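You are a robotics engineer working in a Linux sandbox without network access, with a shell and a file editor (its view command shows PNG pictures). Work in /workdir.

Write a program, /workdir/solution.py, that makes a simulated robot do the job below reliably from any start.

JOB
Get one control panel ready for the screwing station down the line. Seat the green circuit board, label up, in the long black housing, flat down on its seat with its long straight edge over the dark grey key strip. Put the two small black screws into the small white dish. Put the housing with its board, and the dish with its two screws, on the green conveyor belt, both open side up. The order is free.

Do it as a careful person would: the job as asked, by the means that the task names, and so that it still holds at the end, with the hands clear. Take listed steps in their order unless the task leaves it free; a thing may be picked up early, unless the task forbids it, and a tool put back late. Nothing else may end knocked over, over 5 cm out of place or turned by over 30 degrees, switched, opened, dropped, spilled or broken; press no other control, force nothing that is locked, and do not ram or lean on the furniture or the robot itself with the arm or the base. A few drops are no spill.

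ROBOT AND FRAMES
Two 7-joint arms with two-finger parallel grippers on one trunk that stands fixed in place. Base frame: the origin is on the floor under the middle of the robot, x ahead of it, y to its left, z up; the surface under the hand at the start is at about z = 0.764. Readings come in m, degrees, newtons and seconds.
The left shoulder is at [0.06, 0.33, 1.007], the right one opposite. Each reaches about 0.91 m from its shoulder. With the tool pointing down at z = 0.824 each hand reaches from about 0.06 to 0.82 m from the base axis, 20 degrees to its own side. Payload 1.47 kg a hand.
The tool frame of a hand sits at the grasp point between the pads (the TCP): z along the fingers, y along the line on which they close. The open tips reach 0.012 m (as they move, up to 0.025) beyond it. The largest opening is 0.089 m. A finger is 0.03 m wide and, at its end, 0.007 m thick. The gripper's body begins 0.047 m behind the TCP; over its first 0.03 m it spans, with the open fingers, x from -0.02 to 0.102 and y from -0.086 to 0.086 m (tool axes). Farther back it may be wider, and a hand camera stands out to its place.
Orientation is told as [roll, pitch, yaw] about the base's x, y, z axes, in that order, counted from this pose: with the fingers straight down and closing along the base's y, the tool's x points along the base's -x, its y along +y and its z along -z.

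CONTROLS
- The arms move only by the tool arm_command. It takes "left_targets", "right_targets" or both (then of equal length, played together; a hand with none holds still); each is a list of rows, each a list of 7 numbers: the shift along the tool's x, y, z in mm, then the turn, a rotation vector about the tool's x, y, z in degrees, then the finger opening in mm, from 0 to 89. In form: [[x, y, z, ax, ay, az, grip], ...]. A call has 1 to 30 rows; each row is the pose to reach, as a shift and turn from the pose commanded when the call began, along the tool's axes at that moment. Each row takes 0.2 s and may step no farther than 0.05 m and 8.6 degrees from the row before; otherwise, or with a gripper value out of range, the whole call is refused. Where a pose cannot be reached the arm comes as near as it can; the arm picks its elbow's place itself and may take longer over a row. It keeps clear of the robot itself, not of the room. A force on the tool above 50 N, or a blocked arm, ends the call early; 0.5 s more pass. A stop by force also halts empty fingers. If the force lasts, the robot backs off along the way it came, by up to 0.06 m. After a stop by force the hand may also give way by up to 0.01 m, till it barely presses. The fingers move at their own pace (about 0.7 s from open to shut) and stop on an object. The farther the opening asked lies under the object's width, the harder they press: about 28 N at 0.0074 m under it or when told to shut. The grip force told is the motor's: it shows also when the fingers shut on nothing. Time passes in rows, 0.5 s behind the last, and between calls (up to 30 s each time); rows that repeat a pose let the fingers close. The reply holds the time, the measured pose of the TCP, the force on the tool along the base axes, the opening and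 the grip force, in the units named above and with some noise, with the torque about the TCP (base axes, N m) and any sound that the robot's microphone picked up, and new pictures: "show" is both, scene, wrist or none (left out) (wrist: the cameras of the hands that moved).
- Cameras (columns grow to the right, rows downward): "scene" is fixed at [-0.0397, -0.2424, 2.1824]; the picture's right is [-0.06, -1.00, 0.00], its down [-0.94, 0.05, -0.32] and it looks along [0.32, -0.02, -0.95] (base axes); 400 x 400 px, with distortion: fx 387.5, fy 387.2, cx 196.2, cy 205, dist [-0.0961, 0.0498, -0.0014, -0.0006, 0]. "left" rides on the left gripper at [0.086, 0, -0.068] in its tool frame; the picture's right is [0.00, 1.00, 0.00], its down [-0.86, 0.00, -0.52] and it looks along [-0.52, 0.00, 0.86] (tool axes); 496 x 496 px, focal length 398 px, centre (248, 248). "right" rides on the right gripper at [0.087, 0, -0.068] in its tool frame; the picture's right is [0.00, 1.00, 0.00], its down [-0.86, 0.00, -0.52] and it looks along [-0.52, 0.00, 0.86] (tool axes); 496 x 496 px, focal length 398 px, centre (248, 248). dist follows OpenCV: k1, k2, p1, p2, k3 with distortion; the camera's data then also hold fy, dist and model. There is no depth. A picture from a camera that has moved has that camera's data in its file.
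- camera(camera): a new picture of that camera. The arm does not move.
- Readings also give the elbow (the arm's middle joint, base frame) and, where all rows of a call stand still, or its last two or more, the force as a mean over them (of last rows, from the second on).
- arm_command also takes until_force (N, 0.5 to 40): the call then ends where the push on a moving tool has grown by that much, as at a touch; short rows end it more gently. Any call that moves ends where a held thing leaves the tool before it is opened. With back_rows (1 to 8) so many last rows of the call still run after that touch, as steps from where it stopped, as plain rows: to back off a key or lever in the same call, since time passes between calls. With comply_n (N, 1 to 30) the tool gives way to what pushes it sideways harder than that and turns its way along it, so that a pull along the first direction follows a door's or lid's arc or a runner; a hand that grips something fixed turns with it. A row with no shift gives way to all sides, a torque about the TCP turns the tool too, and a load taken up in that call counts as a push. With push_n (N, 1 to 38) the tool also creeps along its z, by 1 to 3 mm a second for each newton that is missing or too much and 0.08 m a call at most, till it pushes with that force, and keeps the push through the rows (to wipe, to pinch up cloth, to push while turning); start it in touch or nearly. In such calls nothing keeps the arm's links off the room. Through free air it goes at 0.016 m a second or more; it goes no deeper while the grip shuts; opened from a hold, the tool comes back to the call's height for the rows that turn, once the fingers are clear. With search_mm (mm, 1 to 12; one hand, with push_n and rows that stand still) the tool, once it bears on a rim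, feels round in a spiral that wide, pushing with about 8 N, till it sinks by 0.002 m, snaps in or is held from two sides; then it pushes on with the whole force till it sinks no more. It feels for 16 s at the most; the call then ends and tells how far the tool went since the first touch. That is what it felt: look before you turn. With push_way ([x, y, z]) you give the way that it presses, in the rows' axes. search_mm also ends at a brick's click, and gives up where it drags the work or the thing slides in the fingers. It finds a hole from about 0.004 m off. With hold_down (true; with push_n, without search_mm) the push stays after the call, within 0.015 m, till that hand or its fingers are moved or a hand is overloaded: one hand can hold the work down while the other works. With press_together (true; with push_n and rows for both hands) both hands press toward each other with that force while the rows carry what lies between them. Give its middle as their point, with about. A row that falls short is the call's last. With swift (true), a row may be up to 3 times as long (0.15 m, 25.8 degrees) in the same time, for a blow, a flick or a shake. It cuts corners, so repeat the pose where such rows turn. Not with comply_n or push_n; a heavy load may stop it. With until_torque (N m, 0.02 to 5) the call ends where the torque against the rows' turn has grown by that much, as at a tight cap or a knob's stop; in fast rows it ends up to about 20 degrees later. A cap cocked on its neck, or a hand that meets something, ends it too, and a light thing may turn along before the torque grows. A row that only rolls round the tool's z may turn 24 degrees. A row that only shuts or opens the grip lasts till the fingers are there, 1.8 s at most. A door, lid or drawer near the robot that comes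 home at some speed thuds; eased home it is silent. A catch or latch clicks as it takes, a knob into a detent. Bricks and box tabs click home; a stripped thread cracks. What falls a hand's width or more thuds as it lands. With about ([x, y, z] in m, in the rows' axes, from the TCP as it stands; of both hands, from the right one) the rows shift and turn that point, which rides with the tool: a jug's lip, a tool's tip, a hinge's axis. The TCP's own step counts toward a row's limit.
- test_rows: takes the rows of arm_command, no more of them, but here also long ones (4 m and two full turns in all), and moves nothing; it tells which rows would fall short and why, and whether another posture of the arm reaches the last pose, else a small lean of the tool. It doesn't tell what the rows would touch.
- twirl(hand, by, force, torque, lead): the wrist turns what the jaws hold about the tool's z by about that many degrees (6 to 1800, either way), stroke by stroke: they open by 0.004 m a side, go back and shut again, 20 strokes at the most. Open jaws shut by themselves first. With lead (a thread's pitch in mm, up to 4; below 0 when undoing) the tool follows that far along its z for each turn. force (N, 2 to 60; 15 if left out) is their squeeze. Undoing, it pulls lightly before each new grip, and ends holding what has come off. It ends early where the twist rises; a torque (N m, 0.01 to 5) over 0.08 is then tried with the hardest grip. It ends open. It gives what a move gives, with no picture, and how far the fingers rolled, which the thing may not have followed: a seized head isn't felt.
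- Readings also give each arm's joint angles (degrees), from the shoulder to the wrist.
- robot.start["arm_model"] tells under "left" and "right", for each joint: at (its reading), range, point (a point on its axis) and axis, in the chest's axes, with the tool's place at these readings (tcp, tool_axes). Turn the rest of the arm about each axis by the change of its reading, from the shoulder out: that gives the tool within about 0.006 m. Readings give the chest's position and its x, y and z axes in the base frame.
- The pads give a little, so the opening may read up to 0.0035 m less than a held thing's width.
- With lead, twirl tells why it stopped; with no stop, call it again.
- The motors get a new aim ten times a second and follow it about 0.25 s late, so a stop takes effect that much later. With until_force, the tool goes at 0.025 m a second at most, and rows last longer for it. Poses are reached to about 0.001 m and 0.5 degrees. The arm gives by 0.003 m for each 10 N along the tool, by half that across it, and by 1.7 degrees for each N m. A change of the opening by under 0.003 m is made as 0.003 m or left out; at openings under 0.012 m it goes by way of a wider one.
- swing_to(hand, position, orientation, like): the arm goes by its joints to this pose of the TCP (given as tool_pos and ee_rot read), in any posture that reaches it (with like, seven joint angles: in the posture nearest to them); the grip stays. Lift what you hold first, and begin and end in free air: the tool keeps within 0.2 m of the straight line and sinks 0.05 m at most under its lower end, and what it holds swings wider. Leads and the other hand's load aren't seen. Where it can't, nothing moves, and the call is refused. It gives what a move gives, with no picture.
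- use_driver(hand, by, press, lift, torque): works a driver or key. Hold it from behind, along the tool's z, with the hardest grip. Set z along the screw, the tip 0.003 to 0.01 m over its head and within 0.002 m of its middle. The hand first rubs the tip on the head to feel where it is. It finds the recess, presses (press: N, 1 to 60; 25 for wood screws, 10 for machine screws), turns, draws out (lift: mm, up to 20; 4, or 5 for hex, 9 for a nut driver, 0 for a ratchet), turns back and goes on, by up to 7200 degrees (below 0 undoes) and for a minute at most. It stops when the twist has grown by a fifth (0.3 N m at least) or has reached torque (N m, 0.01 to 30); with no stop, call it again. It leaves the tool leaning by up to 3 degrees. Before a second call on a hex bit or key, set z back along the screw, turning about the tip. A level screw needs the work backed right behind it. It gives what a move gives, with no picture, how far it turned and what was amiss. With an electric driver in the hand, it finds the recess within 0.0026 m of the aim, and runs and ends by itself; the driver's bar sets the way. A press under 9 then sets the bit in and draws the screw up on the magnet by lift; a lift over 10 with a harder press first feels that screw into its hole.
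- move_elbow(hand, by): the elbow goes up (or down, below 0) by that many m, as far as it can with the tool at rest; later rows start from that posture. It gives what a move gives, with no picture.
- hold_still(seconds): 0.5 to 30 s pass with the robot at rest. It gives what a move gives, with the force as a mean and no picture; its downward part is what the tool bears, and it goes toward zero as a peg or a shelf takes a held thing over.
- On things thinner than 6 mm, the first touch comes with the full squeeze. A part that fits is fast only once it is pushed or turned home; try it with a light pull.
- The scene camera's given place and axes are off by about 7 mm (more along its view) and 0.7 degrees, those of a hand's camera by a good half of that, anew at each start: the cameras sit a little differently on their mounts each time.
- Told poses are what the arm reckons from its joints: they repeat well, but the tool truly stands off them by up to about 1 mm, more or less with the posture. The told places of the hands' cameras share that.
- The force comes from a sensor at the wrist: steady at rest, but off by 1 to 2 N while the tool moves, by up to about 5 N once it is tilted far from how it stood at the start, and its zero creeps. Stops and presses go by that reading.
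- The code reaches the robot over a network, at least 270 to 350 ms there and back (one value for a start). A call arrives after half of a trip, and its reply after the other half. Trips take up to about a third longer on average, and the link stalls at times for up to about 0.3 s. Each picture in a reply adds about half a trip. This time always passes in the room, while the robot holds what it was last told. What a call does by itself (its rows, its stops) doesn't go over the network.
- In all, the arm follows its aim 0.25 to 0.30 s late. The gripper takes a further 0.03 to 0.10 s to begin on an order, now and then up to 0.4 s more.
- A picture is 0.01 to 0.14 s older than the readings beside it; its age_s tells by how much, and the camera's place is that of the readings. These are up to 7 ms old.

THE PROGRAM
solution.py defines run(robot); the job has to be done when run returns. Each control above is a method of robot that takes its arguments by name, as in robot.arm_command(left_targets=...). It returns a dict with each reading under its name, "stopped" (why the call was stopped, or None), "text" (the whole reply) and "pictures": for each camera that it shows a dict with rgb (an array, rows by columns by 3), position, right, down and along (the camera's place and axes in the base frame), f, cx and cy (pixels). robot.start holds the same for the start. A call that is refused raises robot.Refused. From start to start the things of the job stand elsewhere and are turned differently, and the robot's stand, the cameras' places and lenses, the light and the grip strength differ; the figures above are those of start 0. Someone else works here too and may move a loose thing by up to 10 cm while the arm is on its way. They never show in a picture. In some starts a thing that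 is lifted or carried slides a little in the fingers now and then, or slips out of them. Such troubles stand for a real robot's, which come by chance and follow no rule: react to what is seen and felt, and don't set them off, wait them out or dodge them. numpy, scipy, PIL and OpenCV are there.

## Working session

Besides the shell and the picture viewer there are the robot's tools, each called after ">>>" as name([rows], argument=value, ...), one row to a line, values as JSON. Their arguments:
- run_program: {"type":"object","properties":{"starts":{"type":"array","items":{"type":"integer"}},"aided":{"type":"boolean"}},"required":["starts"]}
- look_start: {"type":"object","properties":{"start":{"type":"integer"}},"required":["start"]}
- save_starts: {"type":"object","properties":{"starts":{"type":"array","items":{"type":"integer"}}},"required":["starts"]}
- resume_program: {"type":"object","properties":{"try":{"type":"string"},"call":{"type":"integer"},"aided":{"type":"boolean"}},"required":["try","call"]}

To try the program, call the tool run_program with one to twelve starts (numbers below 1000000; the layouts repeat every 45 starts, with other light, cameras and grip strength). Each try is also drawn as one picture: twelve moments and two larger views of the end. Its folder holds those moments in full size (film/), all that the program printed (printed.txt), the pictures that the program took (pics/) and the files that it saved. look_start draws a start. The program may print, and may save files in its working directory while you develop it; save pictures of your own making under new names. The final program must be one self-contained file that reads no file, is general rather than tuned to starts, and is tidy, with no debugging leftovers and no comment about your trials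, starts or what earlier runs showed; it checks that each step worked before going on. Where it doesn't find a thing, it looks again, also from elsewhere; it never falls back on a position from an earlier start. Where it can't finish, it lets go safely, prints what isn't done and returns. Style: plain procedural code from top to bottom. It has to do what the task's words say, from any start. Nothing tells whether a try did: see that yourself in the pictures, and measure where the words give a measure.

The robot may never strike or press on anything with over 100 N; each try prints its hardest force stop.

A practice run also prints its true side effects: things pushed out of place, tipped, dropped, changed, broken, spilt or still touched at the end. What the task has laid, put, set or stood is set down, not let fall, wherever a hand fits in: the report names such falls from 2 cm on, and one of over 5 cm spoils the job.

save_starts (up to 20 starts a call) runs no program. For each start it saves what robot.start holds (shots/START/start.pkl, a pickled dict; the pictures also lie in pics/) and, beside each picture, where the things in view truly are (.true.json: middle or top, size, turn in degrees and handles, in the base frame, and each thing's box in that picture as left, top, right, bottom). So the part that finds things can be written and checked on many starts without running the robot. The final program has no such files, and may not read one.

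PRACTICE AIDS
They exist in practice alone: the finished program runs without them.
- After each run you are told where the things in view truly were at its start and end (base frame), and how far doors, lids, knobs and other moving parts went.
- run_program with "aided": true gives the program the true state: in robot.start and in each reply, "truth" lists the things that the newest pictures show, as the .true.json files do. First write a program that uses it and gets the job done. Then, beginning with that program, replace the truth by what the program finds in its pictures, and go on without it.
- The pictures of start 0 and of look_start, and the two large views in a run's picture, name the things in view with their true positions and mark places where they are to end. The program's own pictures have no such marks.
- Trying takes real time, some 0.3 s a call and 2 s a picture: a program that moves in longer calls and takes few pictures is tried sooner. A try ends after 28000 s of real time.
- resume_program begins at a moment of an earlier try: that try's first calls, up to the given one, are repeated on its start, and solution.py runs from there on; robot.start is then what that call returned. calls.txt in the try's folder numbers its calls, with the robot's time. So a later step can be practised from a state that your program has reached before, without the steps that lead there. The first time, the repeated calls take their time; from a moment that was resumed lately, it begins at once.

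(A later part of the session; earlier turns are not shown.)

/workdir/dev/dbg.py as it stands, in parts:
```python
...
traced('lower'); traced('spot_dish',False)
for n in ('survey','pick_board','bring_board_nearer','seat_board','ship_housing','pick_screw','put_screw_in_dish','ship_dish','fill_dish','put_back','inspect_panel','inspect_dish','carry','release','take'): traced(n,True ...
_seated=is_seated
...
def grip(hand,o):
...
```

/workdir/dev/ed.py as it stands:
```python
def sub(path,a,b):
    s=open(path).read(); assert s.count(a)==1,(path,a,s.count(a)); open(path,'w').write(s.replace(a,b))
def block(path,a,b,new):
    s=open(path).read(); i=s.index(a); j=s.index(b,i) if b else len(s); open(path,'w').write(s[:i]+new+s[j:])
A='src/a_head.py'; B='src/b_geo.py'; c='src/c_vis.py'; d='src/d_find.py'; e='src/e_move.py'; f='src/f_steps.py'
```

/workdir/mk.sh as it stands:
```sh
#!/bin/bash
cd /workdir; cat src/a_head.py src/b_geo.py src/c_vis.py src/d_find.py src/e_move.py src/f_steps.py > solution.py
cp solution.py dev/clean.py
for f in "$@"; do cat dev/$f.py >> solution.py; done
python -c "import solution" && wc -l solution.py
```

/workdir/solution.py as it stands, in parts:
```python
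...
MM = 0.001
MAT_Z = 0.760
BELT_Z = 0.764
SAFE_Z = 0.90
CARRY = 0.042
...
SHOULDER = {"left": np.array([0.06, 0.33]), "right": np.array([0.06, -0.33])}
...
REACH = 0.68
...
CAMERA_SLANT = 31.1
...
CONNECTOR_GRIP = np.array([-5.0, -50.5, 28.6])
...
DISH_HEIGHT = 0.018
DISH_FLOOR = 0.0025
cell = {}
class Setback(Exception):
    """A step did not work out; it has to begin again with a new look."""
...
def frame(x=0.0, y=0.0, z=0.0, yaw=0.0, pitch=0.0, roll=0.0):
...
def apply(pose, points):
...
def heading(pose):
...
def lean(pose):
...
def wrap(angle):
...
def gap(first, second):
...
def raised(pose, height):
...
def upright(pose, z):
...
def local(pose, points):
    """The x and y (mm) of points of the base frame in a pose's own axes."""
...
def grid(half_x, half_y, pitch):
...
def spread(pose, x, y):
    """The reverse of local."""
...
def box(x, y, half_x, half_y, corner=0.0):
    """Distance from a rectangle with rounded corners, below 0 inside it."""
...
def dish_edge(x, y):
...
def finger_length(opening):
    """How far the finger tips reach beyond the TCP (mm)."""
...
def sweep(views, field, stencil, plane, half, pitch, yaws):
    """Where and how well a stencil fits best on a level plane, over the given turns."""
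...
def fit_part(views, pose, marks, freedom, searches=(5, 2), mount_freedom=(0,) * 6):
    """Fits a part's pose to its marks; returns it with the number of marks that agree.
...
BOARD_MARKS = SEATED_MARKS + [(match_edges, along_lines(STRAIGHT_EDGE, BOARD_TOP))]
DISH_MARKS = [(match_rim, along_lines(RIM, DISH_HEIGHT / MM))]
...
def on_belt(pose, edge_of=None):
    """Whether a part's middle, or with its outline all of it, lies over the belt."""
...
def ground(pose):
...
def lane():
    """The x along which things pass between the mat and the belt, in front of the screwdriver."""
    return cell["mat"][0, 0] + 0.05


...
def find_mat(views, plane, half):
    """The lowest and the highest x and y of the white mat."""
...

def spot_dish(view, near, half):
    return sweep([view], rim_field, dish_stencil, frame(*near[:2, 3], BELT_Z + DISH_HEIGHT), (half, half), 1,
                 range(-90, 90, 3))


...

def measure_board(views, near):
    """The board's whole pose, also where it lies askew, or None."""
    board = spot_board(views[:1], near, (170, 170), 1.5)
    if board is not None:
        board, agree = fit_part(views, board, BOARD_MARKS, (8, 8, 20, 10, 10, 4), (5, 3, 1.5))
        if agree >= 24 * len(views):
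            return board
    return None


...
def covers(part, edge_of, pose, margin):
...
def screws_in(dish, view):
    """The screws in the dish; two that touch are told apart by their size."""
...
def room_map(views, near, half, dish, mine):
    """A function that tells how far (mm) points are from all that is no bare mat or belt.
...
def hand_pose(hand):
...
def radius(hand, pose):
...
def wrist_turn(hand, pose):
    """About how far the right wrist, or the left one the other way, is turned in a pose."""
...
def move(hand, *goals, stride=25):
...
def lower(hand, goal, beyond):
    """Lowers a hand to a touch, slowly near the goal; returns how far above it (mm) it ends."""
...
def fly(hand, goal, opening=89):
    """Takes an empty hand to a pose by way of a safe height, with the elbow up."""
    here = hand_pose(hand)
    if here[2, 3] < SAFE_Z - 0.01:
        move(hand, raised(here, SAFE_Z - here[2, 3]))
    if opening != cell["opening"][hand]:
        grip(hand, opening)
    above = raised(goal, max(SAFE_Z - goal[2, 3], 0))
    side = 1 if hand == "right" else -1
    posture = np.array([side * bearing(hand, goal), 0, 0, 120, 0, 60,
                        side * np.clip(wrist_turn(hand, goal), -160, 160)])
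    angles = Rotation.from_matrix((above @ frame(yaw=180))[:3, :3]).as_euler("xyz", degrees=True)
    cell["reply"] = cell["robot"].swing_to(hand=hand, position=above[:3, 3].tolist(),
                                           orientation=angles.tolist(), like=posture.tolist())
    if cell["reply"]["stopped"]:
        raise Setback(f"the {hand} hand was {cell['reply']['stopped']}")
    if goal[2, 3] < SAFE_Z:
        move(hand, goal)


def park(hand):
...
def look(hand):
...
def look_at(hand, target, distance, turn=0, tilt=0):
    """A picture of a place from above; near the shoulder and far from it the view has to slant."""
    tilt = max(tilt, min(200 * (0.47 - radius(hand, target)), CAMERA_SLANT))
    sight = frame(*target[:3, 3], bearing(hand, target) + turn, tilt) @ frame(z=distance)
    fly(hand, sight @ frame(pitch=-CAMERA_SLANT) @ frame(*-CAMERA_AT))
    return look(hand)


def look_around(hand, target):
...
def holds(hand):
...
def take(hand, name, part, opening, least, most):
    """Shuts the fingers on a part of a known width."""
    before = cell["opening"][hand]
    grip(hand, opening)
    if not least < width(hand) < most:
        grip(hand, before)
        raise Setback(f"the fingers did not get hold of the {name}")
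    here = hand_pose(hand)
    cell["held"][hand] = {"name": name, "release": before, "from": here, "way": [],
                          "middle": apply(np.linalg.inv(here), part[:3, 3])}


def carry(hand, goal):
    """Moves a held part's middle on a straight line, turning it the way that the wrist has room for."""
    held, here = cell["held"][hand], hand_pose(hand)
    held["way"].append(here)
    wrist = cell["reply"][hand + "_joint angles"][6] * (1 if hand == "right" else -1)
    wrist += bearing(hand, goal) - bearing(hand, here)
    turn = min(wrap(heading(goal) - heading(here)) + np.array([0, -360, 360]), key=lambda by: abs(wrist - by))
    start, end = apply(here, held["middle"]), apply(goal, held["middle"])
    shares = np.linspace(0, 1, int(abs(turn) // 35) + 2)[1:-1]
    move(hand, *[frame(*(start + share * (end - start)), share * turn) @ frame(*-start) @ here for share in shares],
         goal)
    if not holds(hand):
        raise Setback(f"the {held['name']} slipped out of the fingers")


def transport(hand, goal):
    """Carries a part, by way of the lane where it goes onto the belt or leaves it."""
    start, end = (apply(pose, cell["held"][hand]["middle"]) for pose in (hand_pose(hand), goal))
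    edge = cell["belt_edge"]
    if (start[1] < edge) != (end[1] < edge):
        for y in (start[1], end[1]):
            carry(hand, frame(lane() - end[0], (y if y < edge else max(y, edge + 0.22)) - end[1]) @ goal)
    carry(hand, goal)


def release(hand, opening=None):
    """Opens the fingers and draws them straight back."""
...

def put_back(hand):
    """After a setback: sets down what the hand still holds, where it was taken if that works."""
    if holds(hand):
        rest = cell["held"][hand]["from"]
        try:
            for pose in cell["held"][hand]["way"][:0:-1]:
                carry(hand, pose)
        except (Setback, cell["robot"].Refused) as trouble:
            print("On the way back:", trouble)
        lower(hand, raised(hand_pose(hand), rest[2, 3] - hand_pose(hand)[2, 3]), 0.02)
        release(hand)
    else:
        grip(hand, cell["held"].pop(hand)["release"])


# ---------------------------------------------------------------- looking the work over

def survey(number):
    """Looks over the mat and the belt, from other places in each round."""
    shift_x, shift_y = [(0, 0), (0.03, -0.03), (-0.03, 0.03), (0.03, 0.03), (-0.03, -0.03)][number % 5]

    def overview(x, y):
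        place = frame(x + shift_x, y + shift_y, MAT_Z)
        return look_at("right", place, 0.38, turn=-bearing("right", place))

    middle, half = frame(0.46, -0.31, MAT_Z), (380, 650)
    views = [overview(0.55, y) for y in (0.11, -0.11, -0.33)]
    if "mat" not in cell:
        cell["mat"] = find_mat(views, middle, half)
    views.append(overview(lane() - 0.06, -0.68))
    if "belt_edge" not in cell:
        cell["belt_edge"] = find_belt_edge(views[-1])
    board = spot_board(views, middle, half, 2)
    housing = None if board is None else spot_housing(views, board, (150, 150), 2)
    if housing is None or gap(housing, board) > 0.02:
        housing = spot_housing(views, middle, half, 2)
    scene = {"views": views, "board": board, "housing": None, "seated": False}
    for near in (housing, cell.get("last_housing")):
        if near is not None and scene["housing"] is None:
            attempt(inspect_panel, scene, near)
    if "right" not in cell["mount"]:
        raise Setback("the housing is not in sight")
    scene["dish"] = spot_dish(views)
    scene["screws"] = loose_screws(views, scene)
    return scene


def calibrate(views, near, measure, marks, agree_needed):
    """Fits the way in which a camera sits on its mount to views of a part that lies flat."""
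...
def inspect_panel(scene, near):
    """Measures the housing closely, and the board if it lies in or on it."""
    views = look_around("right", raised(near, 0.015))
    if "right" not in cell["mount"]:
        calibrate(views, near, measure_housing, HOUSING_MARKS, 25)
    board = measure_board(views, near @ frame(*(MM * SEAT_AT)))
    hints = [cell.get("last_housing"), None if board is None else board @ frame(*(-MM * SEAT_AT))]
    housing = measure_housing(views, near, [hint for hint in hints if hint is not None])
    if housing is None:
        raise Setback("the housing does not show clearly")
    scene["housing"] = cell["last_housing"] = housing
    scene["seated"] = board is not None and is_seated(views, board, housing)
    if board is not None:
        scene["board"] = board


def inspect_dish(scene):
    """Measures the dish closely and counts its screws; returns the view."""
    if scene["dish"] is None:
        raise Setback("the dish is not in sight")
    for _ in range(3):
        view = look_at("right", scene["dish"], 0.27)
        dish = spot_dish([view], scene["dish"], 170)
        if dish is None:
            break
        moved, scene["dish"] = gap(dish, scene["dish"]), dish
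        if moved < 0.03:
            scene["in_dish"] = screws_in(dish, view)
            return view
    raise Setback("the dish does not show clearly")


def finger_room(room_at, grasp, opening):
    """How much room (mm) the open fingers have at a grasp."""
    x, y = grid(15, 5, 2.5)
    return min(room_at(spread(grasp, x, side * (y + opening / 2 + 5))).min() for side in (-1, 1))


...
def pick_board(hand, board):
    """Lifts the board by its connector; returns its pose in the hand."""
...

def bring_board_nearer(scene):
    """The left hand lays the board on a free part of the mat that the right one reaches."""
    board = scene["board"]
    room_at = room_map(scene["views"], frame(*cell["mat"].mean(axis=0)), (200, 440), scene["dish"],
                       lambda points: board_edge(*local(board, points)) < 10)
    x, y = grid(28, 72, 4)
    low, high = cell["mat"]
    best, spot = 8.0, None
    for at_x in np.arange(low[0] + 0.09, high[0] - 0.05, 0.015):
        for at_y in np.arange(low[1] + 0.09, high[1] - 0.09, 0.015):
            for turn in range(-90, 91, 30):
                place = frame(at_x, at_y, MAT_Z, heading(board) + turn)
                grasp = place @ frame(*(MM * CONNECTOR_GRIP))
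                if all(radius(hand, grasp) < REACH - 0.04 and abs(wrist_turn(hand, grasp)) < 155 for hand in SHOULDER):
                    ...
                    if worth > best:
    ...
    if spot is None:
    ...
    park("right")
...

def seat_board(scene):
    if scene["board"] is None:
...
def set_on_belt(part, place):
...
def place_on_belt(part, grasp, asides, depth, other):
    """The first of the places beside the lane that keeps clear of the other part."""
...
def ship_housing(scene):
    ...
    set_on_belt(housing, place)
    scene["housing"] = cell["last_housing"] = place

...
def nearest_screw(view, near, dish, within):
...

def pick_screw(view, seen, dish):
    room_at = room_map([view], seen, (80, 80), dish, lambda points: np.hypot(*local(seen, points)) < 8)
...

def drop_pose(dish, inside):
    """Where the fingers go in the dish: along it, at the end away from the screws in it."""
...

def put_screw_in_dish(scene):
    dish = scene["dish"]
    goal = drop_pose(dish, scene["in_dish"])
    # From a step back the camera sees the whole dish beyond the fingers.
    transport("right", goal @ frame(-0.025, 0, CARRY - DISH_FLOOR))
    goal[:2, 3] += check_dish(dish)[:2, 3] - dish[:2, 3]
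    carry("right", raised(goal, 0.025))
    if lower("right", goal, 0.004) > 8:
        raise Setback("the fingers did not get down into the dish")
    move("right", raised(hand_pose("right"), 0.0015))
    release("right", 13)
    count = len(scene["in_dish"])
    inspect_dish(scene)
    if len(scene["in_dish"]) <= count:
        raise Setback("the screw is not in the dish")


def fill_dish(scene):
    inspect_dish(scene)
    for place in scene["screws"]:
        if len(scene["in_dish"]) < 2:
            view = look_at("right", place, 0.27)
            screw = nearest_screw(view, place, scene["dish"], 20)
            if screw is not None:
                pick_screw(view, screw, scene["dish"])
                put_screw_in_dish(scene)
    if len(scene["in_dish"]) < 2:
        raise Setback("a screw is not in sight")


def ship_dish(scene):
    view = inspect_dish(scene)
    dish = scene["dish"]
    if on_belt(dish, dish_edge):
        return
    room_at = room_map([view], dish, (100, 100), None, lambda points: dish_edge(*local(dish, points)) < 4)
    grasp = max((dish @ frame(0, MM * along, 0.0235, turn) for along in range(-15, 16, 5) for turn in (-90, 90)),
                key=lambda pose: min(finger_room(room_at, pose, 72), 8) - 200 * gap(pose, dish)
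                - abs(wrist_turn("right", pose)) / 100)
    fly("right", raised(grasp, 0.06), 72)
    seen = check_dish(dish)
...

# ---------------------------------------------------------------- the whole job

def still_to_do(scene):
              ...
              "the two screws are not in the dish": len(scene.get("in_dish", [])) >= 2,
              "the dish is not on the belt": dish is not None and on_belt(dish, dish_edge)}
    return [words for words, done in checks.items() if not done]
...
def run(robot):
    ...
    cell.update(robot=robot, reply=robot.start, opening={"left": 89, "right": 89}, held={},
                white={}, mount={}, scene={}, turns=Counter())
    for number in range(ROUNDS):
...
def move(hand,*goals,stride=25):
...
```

```bash
cd /workdir && cat > /tmp/e1.py <<'E'
exec(open('dev/ed.py').read())
# --- finding
sub(d,'cell["mat"][0, 0] + 0.05\n','cell["mat"][0, 0] + 0.04\n')
block(d,'def spot_dish','def measure_board','''def spot_dish(views, near=None):
    """The best fit to the dish's rim, near a place or else anywhere in the views."""
    fits = [sweep([view], rim_field, dish_stencil, upright(frame(*middle[:3, 3]), BELT_Z + DISH_HEIGHT),
                  (240, 240), 1, range(-90, 90, 3))
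            for view in views for middle in [view["camera"] if near is None else near]]
    dish = max(fits, key=lambda fit: fit[0])[1]
    return upright(dish, ground(dish))


def measure_dish(views, near):
    """The dish's pose, or None; it takes several views to tell whether it lies askew."""
    freedom = (5, 5, 6, 6, 6, 3) if len(views) > 1 else (5, 5, 0.5, 0.1, 0.1, 3)
    guesses = [upright(near, ground(near))] + [spot_dish([view], near) for view in views]
    dish, agree = max((fit_part(views, guess, DISH_MARKS, freedom, (6, 3, 1.5)) for guess in guesses),
                      key=lambda fit: fit[1])
    return dish if agree >= 18 * len(views) else None


''')
# --- moving
sub(e,'''    above = raised(goal, max(SAFE_Z - goal[2, 3], 0))
''','''    above = raised(goal, max(SAFE_Z - goal[2, 3], 0))
    if goal[2, 3] < SAFE_Z:
        above[:2, 3] += (SHOULDER[hand] - goal[:2, 3]) * max(1 - REACH / radius(hand, goal), 0)
''')
sub(e,'''    tilt = max(tilt, min(200 * (0.47 - radius(hand, target)), CAMERA_SLANT))
''','''    tilt = max(tilt, min(200 * (0.47 - radius(hand, target)), CAMERA_SLANT))
    tilt = min(tilt, 200 * (0.76 - radius(hand, target)))
''')
sub(e,'''    cell["held"][hand] = {"name": name, "release": before, "from": here, "way": [],
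                          "middle": apply(np.linalg.inv(here), part[:3, 3])}
''','''    cell["held"][hand] = {"name": name, "release": before, "from": here, "way": [],
                          "part": np.linalg.inv(here) @ part}
''')
sub(e,'''    start, end = apply(here, held["middle"]), apply(goal, held["middle"])
''','''    start, end = ((pose @ held["part"])[:3, 3] for pose in (here, goal))
''')
sub(e,'''    start, end = (apply(pose, cell["held"][hand]["middle"]) for pose in (hand_pose(hand), goal))
''','''    start, end = ((pose @ cell["held"][hand]["part"])[:3, 3] for pose in (hand_pose(hand), goal))
''')
block(e,'def put_back',None,'''def put_back(hand):
    """After a setback: sets down what the hand still holds, where it was taken if that works."""
    held = cell["held"][hand]
    if holds(hand):
        try:
            for pose in held["way"][:0:-1]:
                carry(hand, pose)
        except (Setback, cell["robot"].Refused) as trouble:
            print("On the way back:", trouble)
    part = hand_pose(hand) @ held["part"]
    cell["last"][held["name"]] = upright(part, ground(part))
    if holds(hand):
        lower(hand, raised(hand_pose(hand), held["from"][2, 3] - hand_pose(hand)[2, 3]), 0.02)
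        release(hand)
    else:
        grip(hand, cell["held"].pop(hand)["release"])
''')
# --- steps
sub(f,'''    for near in (housing, cell.get("last_housing")):''','''    for near in (housing, cell["last"].get("housing")):''')
sub(f,'''hints = [cell.get("last_housing"), None''','''hints = [cell["last"].get("housing"), None''')
sub(f,'''scene["housing"] = cell["last_housing"] = housing''','''scene["housing"] = cell["last"]["housing"] = housing''')
sub(f,'''scene["housing"] = cell["last_housing"] = place''','''scene["housing"] = cell["last"]["housing"] = place''')
sub(f,'''white={}, mount={}, scene={}, turns''','''white={}, mount={}, scene={}, last={}, turns''')
sub(f,'''    scene["dish"] = spot_dish(views)
''','''    cell["mat"] = find_mat(views, middle, half) if number == 0 else cell["mat"]
    scene["dish"] = spot_dish(views)
''')
block(f,'def inspect_dish','def finger_room','''def inspect_dish(scene):
    """Measures the dish closely and counts its screws; returns the view from above."""
    for near in (scene["dish"], cell["last"].get("dish")):
        while near is not None:
            by_rail = abs(near[1, 3] - cell["belt_edge"] - 0.02) < 0.09
            views = look_around("right", near) if by_rail else [look_at("right", near, 0.27)]
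            dish = measure_dish(views, near)
            if dish is not None and gap(dish, near) < 0.03:
                scene["dish"] = cell["last"]["dish"] = dish
                scene["in_dish"] = screws_in(dish, views[0])
                return views[0]
            near = dish
    raise Setback("the dish does not show clearly")


''')
sub(f,'''        while near is not None:
            by_rail''','''        for _ in range(3):
            if near is None:
                break
            by_rail''')
block(f,'def bring_board_nearer','def seat_board','''def free_place(scene, part, half, grip_at):
    """A bare place on the mat where both hands reach a part of this half size (mm)."""
    room_at = room_map(scene["views"], frame(*cell["mat"].mean(axis=0)), (200, 440), scene["dish"],
                       lambda points: box(*local(part, points), *half) < 10)
    x, y = grid(*half, 4)
    low, high = cell["mat"]
    best, spot = 8.0, None
    for at_x in np.arange(low[0] + 0.09, high[0] - 0.05, 0.015):
        for at_y in np.arange(low[1] + 0.09, high[1] - 0.09, 0.015):
            for turn in range(-90, 91, 30):
                place = frame(at_x, at_y, MAT_Z, heading(part) + turn)
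                grasp = place @ frame(*(MM * grip_at))
                if all(radius(hand, grasp) < REACH - 0.04 and abs(wrist_turn(hand, grasp)) < 155 for hand in SHOULDER):
                    worth = min(room_at(spread(place, x, y)).min(), 35) - 10 * gap(place, part) - abs(turn) / 60
                    if worth > best:
                        best, spot = worth, place
    if spot is None:
        raise Setback("there is no free place within reach of both hands")
    return spot


def hand_over(goal):
    """The left hand lays down what it holds and makes way for the right one."""
    carry("left", raised(goal, CARRY))
    lower("left", goal, 0.01)
    release("left")
    park("left")


def bring_board_nearer(scene):
    board = scene["board"]
    spot = free_place(scene, board, (28, 72), CONNECTOR_GRIP)
    park("right")
    if "left" not in cell["mount"]:
        calibrate(look_around("left", board), board, measure_board, BOARD_MARKS, 100)
    hand_over(spot @ np.linalg.inv(pick_board("left", board)))
    scene["board"] = spot


''')
block(f,'def pick_screw','def drop_pose','''def screw_grasp(hand, view, screw, dish):
    """A grasp across the screw, or as near to that as the things around it allow."""
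    room_at = room_map([view], screw, (80, 80), dish, lambda points: np.hypot(*local(screw, points)) < 8)
    grasps = [screw @ frame(yaw=turn) @ frame(MM * along, 0, MM * finger_length(18))
              for along in (0, -4, 4, -8, 8) for turn in range(0, 360, 10)]
    return max(grasps, key=lambda grasp: (
        min(finger_room(room_at, grasp, 18), 10) - 200 * gap(grasp, screw)
        - abs(wrap(2 * (heading(grasp) - heading(screw)))) / 50 - max(abs(wrist_turn(hand, grasp)) - 90, 0) / 10))


def pick_screw(hand, screw, grasp, dish):
    fly(hand, raised(grasp, 0.05), 18)
    calibrated = hand in cell["mount"]
    again = nearest_screw(look(hand), screw, dish, 6 if calibrated else 12)
    if again is None and not covers(dish, dish_edge, screw, 25):
        raise Setback("a screw is not where it was")
    if again is not None and calibrated:
        grasp = frame(*(again[:3, 3] - screw[:3, 3])) @ grasp
    move(hand, raised(grasp, 0.03))
    if lower(hand, grasp, 0.005) > 3:
        raise Setback("the fingers did not get down beside the screw")
    take(hand, "screw", screw, 0, 1.8, 12)
    carry(hand, raised(grasp, CARRY))


def bring_screw_nearer(scene, view, screw):
    grasp = screw_grasp("left", view, screw, scene["dish"])
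    spot = free_place(scene, upright(grasp, MAT_Z), (20, 20), np.zeros(3))
    park("right")
    pick_screw("left", screw, grasp, scene["dish"])
    hand_over(raised(spot, grasp[2, 3] - MAT_Z))
    return spot


def check_dish(dish):
    """Makes sure that the dish is still there; returns it as the hand now sees it."""
    seen, agree = fit_part([look("right")], dish, DISH_MARKS, (5, 5, 0.5, 0.1, 0.1, 3), (6, 3, 1.5))
    if agree < 14 or gap(seen, dish) > 0.012:
        raise Setback("the dish is not where it was")
    return seen


''')
block(f,'def put_screw_in_dish','# ---------------------------------------------------------------- the whole job','''def put_screw_in_dish(scene):
    # From a step back the camera sees the whole dish beyond the fingers.
    transport("right", drop_pose(scene["dish"], scene["in_dish"]) @ frame(-0.025, 0, CARRY - DISH_FLOOR))
    seen = check_dish(scene["dish"])
    goal = frame(*(seen[:3, 3] - scene["dish"][:3, 3])) @ drop_pose(scene["dish"], scene["in_dish"])
    carry("right", raised(goal, 0.025))
    if lower("right", goal, 0.004) > 8:
        raise Setback("the fingers did not get down into the dish")
    move("right", raised(hand_pose("right"), 0.0015))
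    release("right", 13)
    count = len(scene["in_dish"])
    inspect_dish(scene)
    if len(scene["in_dish"]) <= count:
        raise Setback("the screw is not in the dish")


def fetch_screw(scene, place):
    """Puts the screw at a place into the dish, if a closer look shows one there."""
    view = look_at("right", place, 0.27)
    screw = nearest_screw(view, place, scene["dish"], 20)
    if screw is None:
        return
    if radius("right", screw) > REACH > radius("left", screw):
        fetch_screw(scene, bring_screw_nearer(scene, view, screw))
    else:
        pick_screw("right", screw, screw_grasp("right", view, screw, scene["dish"]), scene["dish"])
        put_screw_in_dish(scene)


def fill_dish(scene):
    inspect_dish(scene)
    if lean(scene["dish"]) > 4:
        ship_dish(scene)
        inspect_dish(scene)
    for place in scene["screws"]:
        if len(scene["in_dish"]) < 2:
            fetch_screw(scene, place)
    if len(scene["in_dish"]) < 2:
        raise Setback("a screw is not in sight")


def ship_dish(scene):
    view = inspect_dish(scene)
    dish = scene["dish"]
    if on_belt(dish, dish_edge) and lean(dish) <= 4:
        return
    room_at = room_map([view], dish, (100, 100), None, lambda points: dish_edge(*local(dish, points)) < 4)
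    grasp = max((dish @ frame(0, MM * along, 0.0235, turn) for along in range(-15, 16, 5) for turn in (-90, 90)),
                key=lambda pose: min(finger_room(room_at, pose, 72), 8) - 200 * gap(pose, dish)
                - abs(wrist_turn("right", pose)) / 100)
    fly("right", grasp @ frame(z=0.06), 72)
    seen = check_dish(dish)
    grasp = seen @ np.linalg.inv(dish) @ grasp
    move("right", grasp @ frame(z=0.025))
    height = lower("right", grasp, 0)
    if height > 10:
        raise Setback("the fingers did not get down beside the dish")
    if height > 2:
        move("right", hand_pose("right") @ frame(z=0.002))
    take("right", "dish", seen, 45, 55, 64)
    place = place_on_belt(seen, grasp, (0, -0.13, 0.10), 0.11, scene["housing"])
    set_on_belt(seen, place)
    scene["dish"] = cell["last"]["dish"] = place


''')
sub(f,'''dish is not None and on_belt(dish, dish_edge)}''','''dish is not None and on_belt(dish, dish_edge) and lean(dish) <= 4}''')
sub('dev/dbg.py',"'bring_board_nearer',","'bring_board_nearer','bring_screw_nearer',")
E
python /tmp/e1.py && ./mk.sh dbg; grep -n "gap(pose, dish)" solution.py
```

```text
1249 solution.py
1126:                key=lambda pose: min(finger_room(room_at, pose, 72), 8) - 200 * gap(pose, dish)
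```

```bash
cd /workdir && cat > /tmp/e2.py <<'E'
exec(open('dev/ed.py').read())
sub(f,'''    cell["mat"] = find_mat(views, middle, half) if number == 0 else cell["mat"]
''','')
block(d,'def spot_dish','def measure_dish','''def spot_dish(views):
    """Where the dish's rim fits best in any of the views."""
    fits = [sweep([view], rim_field, dish_stencil, frame(*view["camera"][:2, 3], BELT_Z + DISH_HEIGHT),
                  (240, 240), 1, range(-90, 90, 3)) for view in views]
    dish = max(fits, key=lambda fit: fit[0])[1]
    return upright(dish, ground(dish))


''')
sub(d,'spot_dish([view], near) for','spot_dish([view]) for')
sub(f,'''    # From a step back the camera sees the whole dish beyond the fingers.
    transport("right", drop_pose(scene["dish"], scene["in_dish"]) @ frame(-0.025, 0, CARRY - DISH_FLOOR))
    seen = check_dish(scene["dish"])
    goal = frame(*(seen[:3, 3] - scene["dish"][:3, 3])) @ drop_pose(scene["dish"], scene["in_dish"])
''','''    dish = scene["dish"]
    goal = drop_pose(dish, scene["in_dish"])
    # From a step back the camera sees the whole dish beyond the fingers.
    transport("right", goal @ frame(-0.025, 0, CARRY - DISH_FLOOR))
    goal = check_dish(dish) @ np.linalg.inv(dish) @ goal
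''')
E
python /tmp/e2.py && ./mk.sh dbg
```

```text
1248 solution.py
```

>>> run_program(starts=[18,16,19,20], aided=true)

```text
start 18: the program ran to its end; ended at 310 s after 154 calls; force stops 0; side effects: none; picture: runs/013_start18/film.png
truly, at the start (base frame, m): circuit board middle [0.505, 0.073, 0.765], turned -170.0 degrees; board seat top [0.471, -0.248, 0.772], turned -90.0 degrees; screw dish top [0.606, -0.386, 0.762], turned 18.0 degrees; panel housing middle [0.469, -0.249, 0.775], turned -90.0 degrees; conveyor belt middle [0.335, -0.786, 0.728], turned -90.0 degrees; screw dish middle [0.606, -0.386, 0.769], turned 18.0 degrees; screwdriver bit middle [0.516, -0.478, 0.771], turned to -0.0 degrees (shut 0.0, open 360.0); torque ring middle [0.549, -0.478, 0.771], turned to -0.0 degrees (shut -90.0, open 90.0); screwdriver trigger middle [0.608, -0.48, 0.795], turned to -0.0 degrees (shut 0.0, open 9.0); electric screwdriver middle [0.643, -0.478, 0.771], turned -90.0 degrees; silicone key strip middle [0.49, -0.249, 0.767], turned -90.0 degrees; direction switch middle [0.715, -0.485, 0.791], slid to 0.005 (shut -0.005, open 0.005)
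truly, at the end (base frame, m): circuit board middle [0.331, -0.715, 0.781], turned -90.0 degrees; board seat top [0.332, -0.715, 0.776], turned -91.0 degrees; screw dish top [0.459, -0.642, 0.766], turned -90.0 degrees; small black screw middle [0.461, -0.658, 0.77], turned -159.0 degrees; panel housing middle [0.33, -0.716, 0.779], turned -91.0 degrees; conveyor belt middle [0.335, -0.786, 0.728], turned -90.0 degrees; screw dish middle [0.459, -0.642, 0.773], turned -90.0 degrees; screwdriver bit middle [0.516, -0.478, 0.771], turned to -0.0 degrees (shut 0.0, open 360.0); lot card middle [0.466, 0.3, 0.761], turned -90.0 degrees; torque ring middle [0.549, -0.478, 0.771], turned to -0.0 degrees (shut -90.0, open 90.0); screwdriver trigger middle [0.608, -0.48, 0.795], turned to -0.0 degrees (shut 0.0, open 9.0); silicone key strip middle [0.593, 0.333, 0.768], turned -3.0 degrees; silicone key strip middle [0.589, 0.311, 0.768], turned -3.0 degrees; key strip tray middle [0.59, 0.3, 0.771], turned -92.0 degrees; silicone key strip middle [0.593, 0.289, 0.768], turned -1.0 degrees; electric screwdriver middle [0.643, -0.478, 0.771], turned -90.0 degrees
truly, parts that move: screwdriver bit turns from 0 (shut) to 360 (open) degrees: -0 at the start, -0 to -0 on the way, -0 at the end; torque ring turns from -90 (shut) to 90 (open) degrees: -0 at the start, -0 to -0 on the way, -0 at the end; screwdriver trigger turns from 0 (shut) to 9 (open) degrees: -0 at the start, -0 to -0 on the way, -0 at the end; direction switch slides from -5 (shut) to 5 (open) mm: 5 at the start, 5 to 5 on the way, 5 at the end; tester power switch turns from -12 (shut) to 12 (open) degrees: -12 at the start, -12 to -12 on the way, -12 at the end; test button slides from 0 (shut) to 4 (open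) mm: -0 at the start, -0 to -0 on the way, -0 at the end; tester lid turns from 0 (shut) to 100 (open) degrees: -0 at the start, -0 to -0 on the way, -0 at the end; counter reset button slides from 0 (shut) to 4 (open) mm: -0 at the start, -0 to -0 on the way, -0 at the end
The panel and its screws are on the belt.
t 310.2 pics 34

start 16: the program ran to its end; ended at 275 s after 137 calls; force stops 0; side effects: none; picture: runs/013_start16/film.png
truly, at the start (base frame, m): circuit board middle [0.517, 0.092, 0.765], turned 3.0 degrees; board seat top [0.471, -0.248, 0.772], turned -90.0 degrees; screw dish top [0.697, -0.317, 0.762], turned -104.0 degrees; panel housing middle [0.469, -0.249, 0.775], turned -90.0 degrees; conveyor belt middle [0.335, -0.786, 0.728], turned -90.0 degrees; screw dish middle [0.697, -0.317, 0.769], turned -104.0 degrees; screwdriver bit middle [0.516, -0.478, 0.771], turned to -0.0 degrees (shut 0.0, open 360.0); torque ring middle [0.549, -0.478, 0.771], turned to -0.0 degrees (shut -90.0, open 90.0); screwdriver trigger middle [0.608, -0.48, 0.795], turned to -0.0 degrees (shut 0.0, open 9.0); electric screwdriver middle [0.643, -0.478, 0.771], turned -90.0 degrees; silicone key strip middle [0.49, -0.249, 0.767], turned -90.0 degrees; direction switch middle [0.715, -0.485, 0.791], slid to 0.005 (shut -0.005, open 0.005)
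truly, at the end (base frame, m): circuit board middle [0.327, -0.705, 0.781], turned -90.0 degrees; board seat top [0.327, -0.707, 0.776], turned -90.0 degrees; screw dish top [0.456, -0.635, 0.766], turned -90.0 degrees; panel housing middle [0.325, -0.708, 0.779], turned -90.0 degrees; conveyor belt middle [0.335, -0.786, 0.728], turned -90.0 degrees; screw dish middle [0.456, -0.635, 0.773], turned -90.0 degrees; silicone key strip middle [0.347, -0.707, 0.771], turned -90.0 degrees; screwdriver bit middle [0.516, -0.478, 0.771], turned to -0.0 degrees (shut 0.0, open 360.0); lot card middle [0.466, 0.3, 0.761], turned -90.0 degrees; torque ring middle [0.549, -0.478, 0.771], turned to -0.0 degrees (shut -90.0, open 90.0); screwdriver trigger middle [0.608, -0.48, 0.795], turned to -0.0 degrees (shut 0.0, open 9.0); silicone key strip middle [0.593, 0.333, 0.768], turned -3.0 degrees; silicone key strip middle [0.589, 0.311, 0.768], turned -3.0 degrees; key strip tray middle [0.59, 0.3, 0.771], turned -92.0 degrees; silicone key strip middle [0.593, 0.289, 0.768], turned -1.0 degrees; electric screwdriver middle [0.643, -0.478, 0.771], turned -90.0 degrees
truly, parts that move: screwdriver bit turns from 0 (shut) to 360 (open) degrees: -0 at the start, -0 to -0 on the way, -0 at the end; torque ring turns from -90 (shut) to 90 (open) degrees: -0 at the start, -0 to -0 on the way, -0 at the end; screwdriver trigger turns from 0 (shut) to 9 (open) degrees: -0 at the start, -0 to -0 on the way, -0 at the end; direction switch slides from -5 (shut) to 5 (open) mm: 5 at the start, 5 to 5 on the way, 5 at the end; tester power switch turns from -12 (shut) to 12 (open) degrees: -12 at the start, -12 to -12 on the way, -12 at the end; test button slides from 0 (shut) to 4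 (open) mm: -0 at the start, -0 to -0 on the way, -0 at the end; tester lid turns from 0 (shut) to 100 (open) degrees: -0 at the start, -0 to -0 on the way, -0 at the end; counter reset button slides from 0 (shut) to 4 (open) mm: -0 at the start, -0 to -0 on the way, -0 at the end
The panel and its screws are on the belt.
t 274.6 pics 32

start 19: the program ran to its end; ended at 432 s after 210 calls; force stops 0; side effects: screw dish was let fall 3 cm into its place; picture: runs/013_start19/film.png
truly, at the start (base frame, m): circuit board middle [0.5, 0.043, 0.765], turned -66.0 degrees; board seat top [0.371, -0.248, 0.772], turned -90.0 degrees; screw dish top [0.503, -0.367, 0.762], turned 22.0 degrees; panel housing middle [0.369, -0.249, 0.775], turned -90.0 degrees; conveyor belt middle [0.235, -0.786, 0.728], turned -90.0 degrees; screw dish middle [0.503, -0.367, 0.769], turned 22.0 degrees; broad dust brush middle [0.611, -0.04, 0.768], turned 92.0 degrees; screwdriver trigger middle [0.508, -0.48, 0.795], turned to -0.0 degrees (shut 0.0, open 9.0); screwdriver bit middle [0.416, -0.478, 0.771], turned to -0.0 degrees (shut 0.0, open 360.0); torque ring middle [0.449, -0.478, 0.771], turned to -0.0 degrees (shut -90.0, open 90.0); electric screwdriver middle [0.543, -0.478, 0.771], turned -90.0 degrees; tester power switch middle [0.751, 0.107, 0.808], turned to -12.0 degrees (shut -12.0, open 12.0); direction switch middle [0.615, -0.484, 0.791], slid to 0.005 (shut -0.005, open 0.005); silicone key strip middle [0.39, -0.249, 0.767], turned -90.0 degrees; test button middle [0.752, 0.145, 0.807], slid to -0.0 (shut 0.0, open 0.004); silicone key strip middle [0.487, 0.267, 0.768], turned -2.0 degrees
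truly, at the end (base frame, m): circuit board middle [0.237, -0.711, 0.781], turned -90.0 degrees; board seat top [0.237, -0.712, 0.776], turned -90.0 degrees; small black screw middle [0.367, -0.619, 0.77], turned 21.0 degrees; screw dish top [0.369, -0.605, 0.766], turned 88.0 degrees; small black screw middle [0.366, -0.595, 0.77], turned 157.0 degrees; panel housing middle [0.235, -0.713, 0.779], turned -90.0 degrees; conveyor belt middle [0.235, -0.786, 0.728], turned -90.0 degrees; screw dish middle [0.369, -0.605, 0.773], turned 88.0 degrees; screwdriver bit middle [0.416, -0.478, 0.771], turned to -0.0 degrees (shut 0.0, open 360.0); torque ring middle [0.449, -0.478, 0.771], turned to -0.0 degrees (shut -90.0, open 90.0); screwdriver trigger middle [0.508, -0.48, 0.795], turned to -0.0 degrees (shut 0.0, open 9.0); lot card middle [0.366, 0.3, 0.761], turned -90.0 degrees; silicone key strip middle [0.493, 0.333, 0.768], turned -3.0 degrees; silicone key strip middle [0.489, 0.311, 0.768], turned -3.0 degrees; electric screwdriver middle [0.543, -0.478, 0.771], turned -90.0 degrees; key strip tray middle [0.49, 0.3, 0.771], turned -92.0 degrees
truly, parts that move: screwdriver trigger turns from 0 (shut) to 9 (open) degrees: -0 at the start, -0 to -0 on the way, -0 at the end; screwdriver bit turns from 0 (shut) to 360 (open) degrees: -0 at the start, -0 to -0 on the way, -0 at the end; torque ring turns from -90 (shut) to 90 (open) degrees: -0 at the start, -0 to -0 on the way, -0 at the end; tester power switch turns from -12 (shut) to 12 (open) degrees: -12 at the start, -12 to -12 on the way, -12 at the end; direction switch slides from -5 (shut) to 5 (open) mm: 5 at the start, 5 to 5 on the way, 5 at the end; test button slides from 0 (shut) to 4 (open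) mm: -0 at the start, -0 to -0 on the way, -0 at the end; tester lid turns from 0 (shut) to 100 (open) degrees: -0 at the start, -0 to -0 on the way, -0 at the end; counter reset button slides from 0 (shut) to 4 (open) mm: -0 at the start, -0 to -0 on the way, -0 at the end
Setback: the right hand was stopped in row 2 (right hand): the held thing left the tool; the commanded pose is now the measured one
Setback: the right hand was stopped in row 2 (right hand): the held thing left the tool; the commanded pose is now the measured one
Setback: the right hand was stopped in row 14 (right hand): the held thing left the tool; the commanded pose is now the measured one
The panel and its screws are on the belt.
t 432.0 pics 59

start 20: the program ran to its end; ended at 632 s after 306 calls; force stops 0; side effects: none; picture: runs/013_start20/film.png
truly, at the start (base frame, m): circuit board middle [0.507, -0.078, 0.765], turned 146.0 degrees; board seat top [0.471, -0.298, 0.772], turned -90.0 degrees; screw dish top [0.636, -0.342, 0.762], turned 16.0 degrees; small black screw middle [0.537, -0.207, 0.762], turned 168.0 degrees; panel housing middle [0.469, -0.299, 0.775], turned -90.0 degrees; conveyor belt middle [0.335, -0.836, 0.728], turned -90.0 degrees; screw dish middle [0.636, -0.342, 0.769], turned 16.0 degrees; broad dust brush middle [0.711, -0.09, 0.768], turned 92.0 degrees; silicone key strip middle [0.587, 0.217, 0.768], turned -2.0 degrees; lot card middle [0.466, 0.25, 0.761], turned -90.0 degrees; screwdriver bit middle [0.516, -0.528, 0.771], turned to -0.0 degrees (shut 0.0, open 360.0); silicone key strip middle [0.593, 0.239, 0.768], turned -1.0 degrees; silicone key strip middle [0.49, -0.299, 0.767], turned -90.0 degrees; torque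 ring middle [0.549, -0.528, 0.771], turned to -0.0 degrees (shut -90.0, open 90.0); key strip tray middle [0.59, 0.25, 0.771], turned -92.0 degrees; silicone key strip middle [0.589, 0.261, 0.768], turned -3.0 degrees
truly, at the end (base frame, m): circuit board middle [0.339, -0.768, 0.781], turned -89.0 degrees; board seat top [0.339, -0.768, 0.776], turned -89.0 degrees; screw dish top [0.468, -0.696, 0.766], turned -90.0 degrees; small black screw middle [0.462, -0.675, 0.77], turned 138.0 degrees; panel housing middle [0.337, -0.769, 0.779], turned -89.0 degrees; conveyor belt middle [0.335, -0.836, 0.728], turned -90.0 degrees; screw dish middle [0.468, -0.696, 0.773], turned -90.0 degrees; screwdriver bit middle [0.516, -0.528, 0.771], turned to -0.0 degrees (shut 0.0, open 360.0); torque ring middle [0.549, -0.528, 0.771], turned to -0.0 degrees (shut -90.0, open 90.0); screwdriver trigger middle [0.608, -0.53, 0.795], turned to -0.0 degrees (shut 0.0, open 9.0); lot card middle [0.466, 0.25, 0.761], turned -90.0 degrees; electric screwdriver middle [0.643, -0.528, 0.771], turned -90.0 degrees; silicone key strip middle [0.593, 0.283, 0.768], turned -3.0 degrees; silicone key strip middle [0.589, 0.261, 0.768], turned -3.0 degrees; key strip tray middle [0.59, 0.25, 0.771], turned -92.0 degrees; silicone key strip middle [0.593, 0.239, 0.768], turned -1.0 degrees
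truly, parts that move: screwdriver bit turns from 0 (shut) to 360 (open) degrees: -0 at the start, -0 to -0 on the way, -0 at the end; torque ring turns from -90 (shut) to 90 (open) degrees: -0 at the start, -0 to -0 on the way, -0 at the end; screwdriver trigger turns from 0 (shut) to 9 (open) degrees: -0 at the start, -0 to -0 on the way, -0 at the end; test button slides from 0 (shut) to 4 (open) mm: -0 at the start, -0 to -0 on the way, -0 at the end; tester power switch turns from -12 (shut) to 12 (open) degrees: -12 at the start, -12 to -12 on the way, -12 at the end; direction switch slides from -5 (shut) to 5 (open) mm: 5 at the start, 5 to 5 on the way, 5 at the end; counter reset button slides from 0 (shut) to 4 (open) mm: -0 at the start, -0 to -0 on the way, -0 at the end; screwdriver speed dial turns from -45 (shut) to 45 (open) degrees: 45 at the start, 45 to 45 on the way, 45 at the end
Setback: the right hand was stopped in row 9 (right hand): the held thing left the tool; the commanded pose is now the measured one
Setback: the fingers did not get down beside the screw
Setback: the fingers did not get down beside the screw
Setback: the fingers did not get down beside the screw
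Setback: the fingers did not get down beside the screw
Setback: the two screws are not in the dish
The panel and its screws are on the belt.
t 632.3 pics 94
```

```bash
cd /workdir; grep -nE "!!|>> (pick_screw|survey|ship_|put_screw|fill_dish|put_back)|lower|touch|loose_screws|screws_in" runs/013_start20/trace.txt | cut -c1-220 | sed -n 1,110p
```

```text
1:   6.1 >> survey 0
51:  36.8    loose_screws -> [<537.4 -204.7 760.0 h82.0 l0.0> <631.6 -430.7 760.0 h143.9 l0.0>]
58:  58.8    touch stopped in row 7 (right hand): the force on the tool changed [-0.1  0.   0.7]
59:  58.8    lower right <468.7 -43.8 788.6 h-124.6 l0.0> 0.003 -> 0.3
69:  76.7    touch stopped in row 9 (right hand): the force on the tool changed [-0.2  0.4  0.9]
70:  76.7    lower right <464.0 -348.2 801.2 h-0.3 l1.2> 0.004 -> 0.412
95:  97.7 >> ship_housing {..}
100: 115.2    lower right <469.4 -296.5 784.1 h-90.2 l0.2> 0 -> -0.557
109: 130.0    touch stopped in row 9 (right hand): the force on the tool changed [ 0.3  0.5 -0.5]
110: 131.5    touch stopped in row 3 (right hand): the force on the tool changed [0.2 0.8 0.9]
111: 131.5    lower right <337.2 -766.4 787.8 h-89.9 l0.0> 0.025 -> 4.56
114: 134.6 >> fill_dish {..}
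122: 140.6    screws_in -> []
125: 144.1 >> pick_screw right <537.1 -205.2 760.0 h85.3 l0.0> <537.1 -205.2 784.7 h85.3 l0.0> <636.4 -340.8 759.8 h-74.3 l0.0>
129: 154.8    touch stopped in row 11 (right hand): the force on the tool change [0.4 0.4 0.4]
130: 154.8    lower right <537.7 -204.8 784.7 h85.3 l0.0> 0.005 -> 0.4
134: 157.8 >> put_screw_in_dish {..}
139: 166.4    touch stopped in row 10 (right hand): the force on the tool change [0.4 0.  0.7]
140: 168.1    touch stopped in row 4 (right hand): the force on the tool changed [0.3 0.1 0.5]
141: 168.1    lower right <621.4 -345.1 787.6 h15.7 l0.0> 0.004 -> 1.5
151: 178.6    screws_in -> [<620.2 -344.0 760.0 h-166.2 l0.0>]
154: 183.0 >> pick_screw right <631.4 -430.6 760.0 h146.2 l0.0> <631.4 -430.6 784.7 h-33.8 l0.0> <636.4 -340.7 759.9 h-74.2 l0.0>
158: 194.1    touch stopped in row 12 (right hand): the force on the tool change [0.  0.2 0.7]
159: 194.1    lower right <631.5 -430.6 784.7 h-33.8 l0.0> 0.005 -> 0.4
163: 196.9 >> put_screw_in_dish {..}
166: 199.2 !! carry Setback('the right hand was stopped in row 9 (right hand): the held thing left the tool; the commanded pose is now the measured one')
167: 199.2 !! put_screw_in_dish Setback('the right hand was stopped in row 9 (right hand): the held thing left the tool; the commanded pose is now the measured one')
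168: 199.2 !! fill_dish Setback('the right hand was stopped in row 9 (right hand): the held thing left the tool; the commanded pose is now the measured one')
169: 199.2 >> put_back right
172: 206.1 >> survey 1
201: 236.6    loose_screws -> [<640.3 -381.2 760.0 h170.6 l0.0>]
202: 236.6 >> fill_dish {..}
209: 245.4    screws_in -> [<620.2 -344.2 760.0 h-166.7 l0.0>]
212: 248.3 >> pick_screw right <639.7 -380.9 760.0 h170.9 l0.0> <639.7 -380.9 784.7 h-9.1 l0.0> <636.5 -340.9 759.9 h-74.3 l0.0>
216: 257.7    touch stopped in row 5 (right hand): the force on the tool changed [-0.2  0.1  1. ]
217: 259.1    touch stopped in row 2 (right hand): the force on the tool changed [-0.3  0.5  0.7]
218: 259.1    lower right <638.6 -381.0 784.7 h-9.1 l0.0> 0.005 -> 18.2
219: 259.1 !! pick_screw Setback('the fingers did not get down beside the screw')
220: 259.1 !! fill_dish Setback('the fingers did not get down beside the screw')
222: 264.7 >> survey 2
251: 294.1    loose_screws -> [<640.4 -381.7 760.0 h164.8 l0.0>]
252: 294.1 >> fill_dish {..}
259: 302.8    screws_in -> [<620.7 -344.0 760.0 h-166.8 l0.0>]
262: 305.8 >> pick_screw right <640.0 -380.9 760.0 h172.2 l0.0> <640.0 -380.9 784.7 h-7.8 l0.0> <637.0 -340.7 759.9 h-74.3 l0.0>
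266: 315.2    touch stopped in row 5 (right hand): the force on the tool changed [-0.1  0.2  0.9]
267: 316.5    touch stopped in row 2 (right hand): the force on the tool changed [-0.2  0.8  0.9]
268: 316.5    lower right <638.4 -381.1 784.7 h-7.8 l0.0> 0.005 -> 18.3
269: 316.5 !! pick_screw Setback('the fingers did not get down beside the screw')
270: 316.5 !! fill_dish Setback('the fingers did not get down beside the screw')
272: 322.2 >> survey 3
301: 351.0    loose_screws -> [<640.1 -381.2 760.0 h164.2 l0.0>]
302: 351.0 >> fill_dish {..}
309: 359.6    screws_in -> [<620.8 -344.0 760.0 h-166.6 l0.0>]
312: 362.6 >> pick_screw right <639.9 -380.8 760.0 h170.3 l0.0> <639.9 -380.8 784.7 h-9.7 l0.0> <637.1 -340.7 759.8 h-74.3 l0.0>
316: 372.4    touch stopped in row 4 (right hand): the force on the tool changed [-0.4  0.7  0.3]
317: 373.7    touch stopped in row 2 (right hand): the force on the tool changed [-0.4  0.7  0.6]
318: 373.7    lower right <638.5 -380.9 784.7 h-9.7 l0.0> 0.005 -> 18.2
319: 373.7 !! pick_screw Setback('the fingers did not get down beside the screw')
320: 373.7 !! fill_dish Setback('the fingers did not get down beside the screw')
322: 379.4 >> survey 4
351: 408.1    loose_screws -> [<640.5 -381.3 760.0 h171.7 l0.0>]
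352: 408.1 >> fill_dish {..}
359: 416.8    screws_in -> [<619.5 -353.5 760.0 h146.7 l0.0>]
362: 419.8 >> pick_screw right <639.9 -380.8 760.0 h170.6 l0.0> <639.9 -380.8 784.7 h-9.4 l0.0> <637.6 -340.8 759.8 h-74.3 l0.0>
366: 429.7    touch stopped in row 5 (right hand): the force on the tool changed [-0.4  0.2  0.7]
367: 431.0    touch stopped in row 2 (right hand): the force on the tool changed [0.  0.2 0.4]
368: 431.0    lower right <638.8 -381.0 784.7 h-9.4 l0.0> 0.005 -> 18.2
369: 431.0 !! pick_screw Setback('the fingers did not get down beside the screw')
370: 431.0 !! fill_dish Setback('the fingers did not get down beside the screw')
372: 436.4 >> survey 5
401: 464.4    loose_screws -> [<640.4 -381.5 760.0 h167.6 l0.0>]
402: 464.4 >> ship_dish {..}
409: 473.6    screws_in -> [<620.2 -352.6 760.0 h151.0 l0.0>]
413: 484.0    lower right <651.6 -337.1 783.4 h15.7 l0.1> 0 -> -0.73
420: 499.4    touch stopped in row 11 (right hand): the force on the tool change [0.1 0.7 0.9]
421: 499.4    lower right <467.2 -711.4 787.2 h-90.1 l0.1> 0.025 -> -0.07
431: 508.3    screws_in -> [<461.1 -674.7 764.0 h-138.2 l0.0>]
449: 526.7 >> survey 6
478: 558.8    loose_screws -> [<640.5 -381.5 760.0 h172.8 l0.0>]
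479: 558.8 >> fill_dish {..}
486: 567.4    screws_in -> [<461.0 -674.8 764.0 h-137.3 l0.0>]
489: 570.9 >> pick_screw right <640.1 -381.2 760.0 h173.0 l0.0> <640.1 -381.2 784.7 h-7.0 l0.0> <467.9 -694.9 763.8 h-0.2 l0.0>
493: 581.5    touch stopped in row 11 (right hand): the force on the tool change [0.2 0.4 0. ]
494: 581.5    lower right <638.6 -381.1 784.7 h-7.0 l0.0> 0.005 -> 0.2
498: 584.2 >> put_screw_in_dish {..}
505: 598.1    touch stopped in row 11 (right hand): the force on the tool change [ 0.2  0.6 -0.5]
506: 598.1    lower right <467.5 -709.9 792.0 h-90.4 l0.0> 0.004 -> 0.684
516: 608.7    screws_in -> [<461.2 -674.8 764.0 h-137.6 l0.0> <468.4 -714.3 764.0 h93.6 l0.0>]
517: 608.7 >> ship_dish {..}
524: 611.7    screws_in -> [<461.0 -674.9 764.0 h-139.0 l0.0> <468.3 -714.3 764.0 h94.0 l0.0>]
531: 614.6    screws_in -> [<461.2 -674.8 764.0 h-138.0 l0.0> <468.4 -714.3 764.0 h94.2 l0.0>]
```

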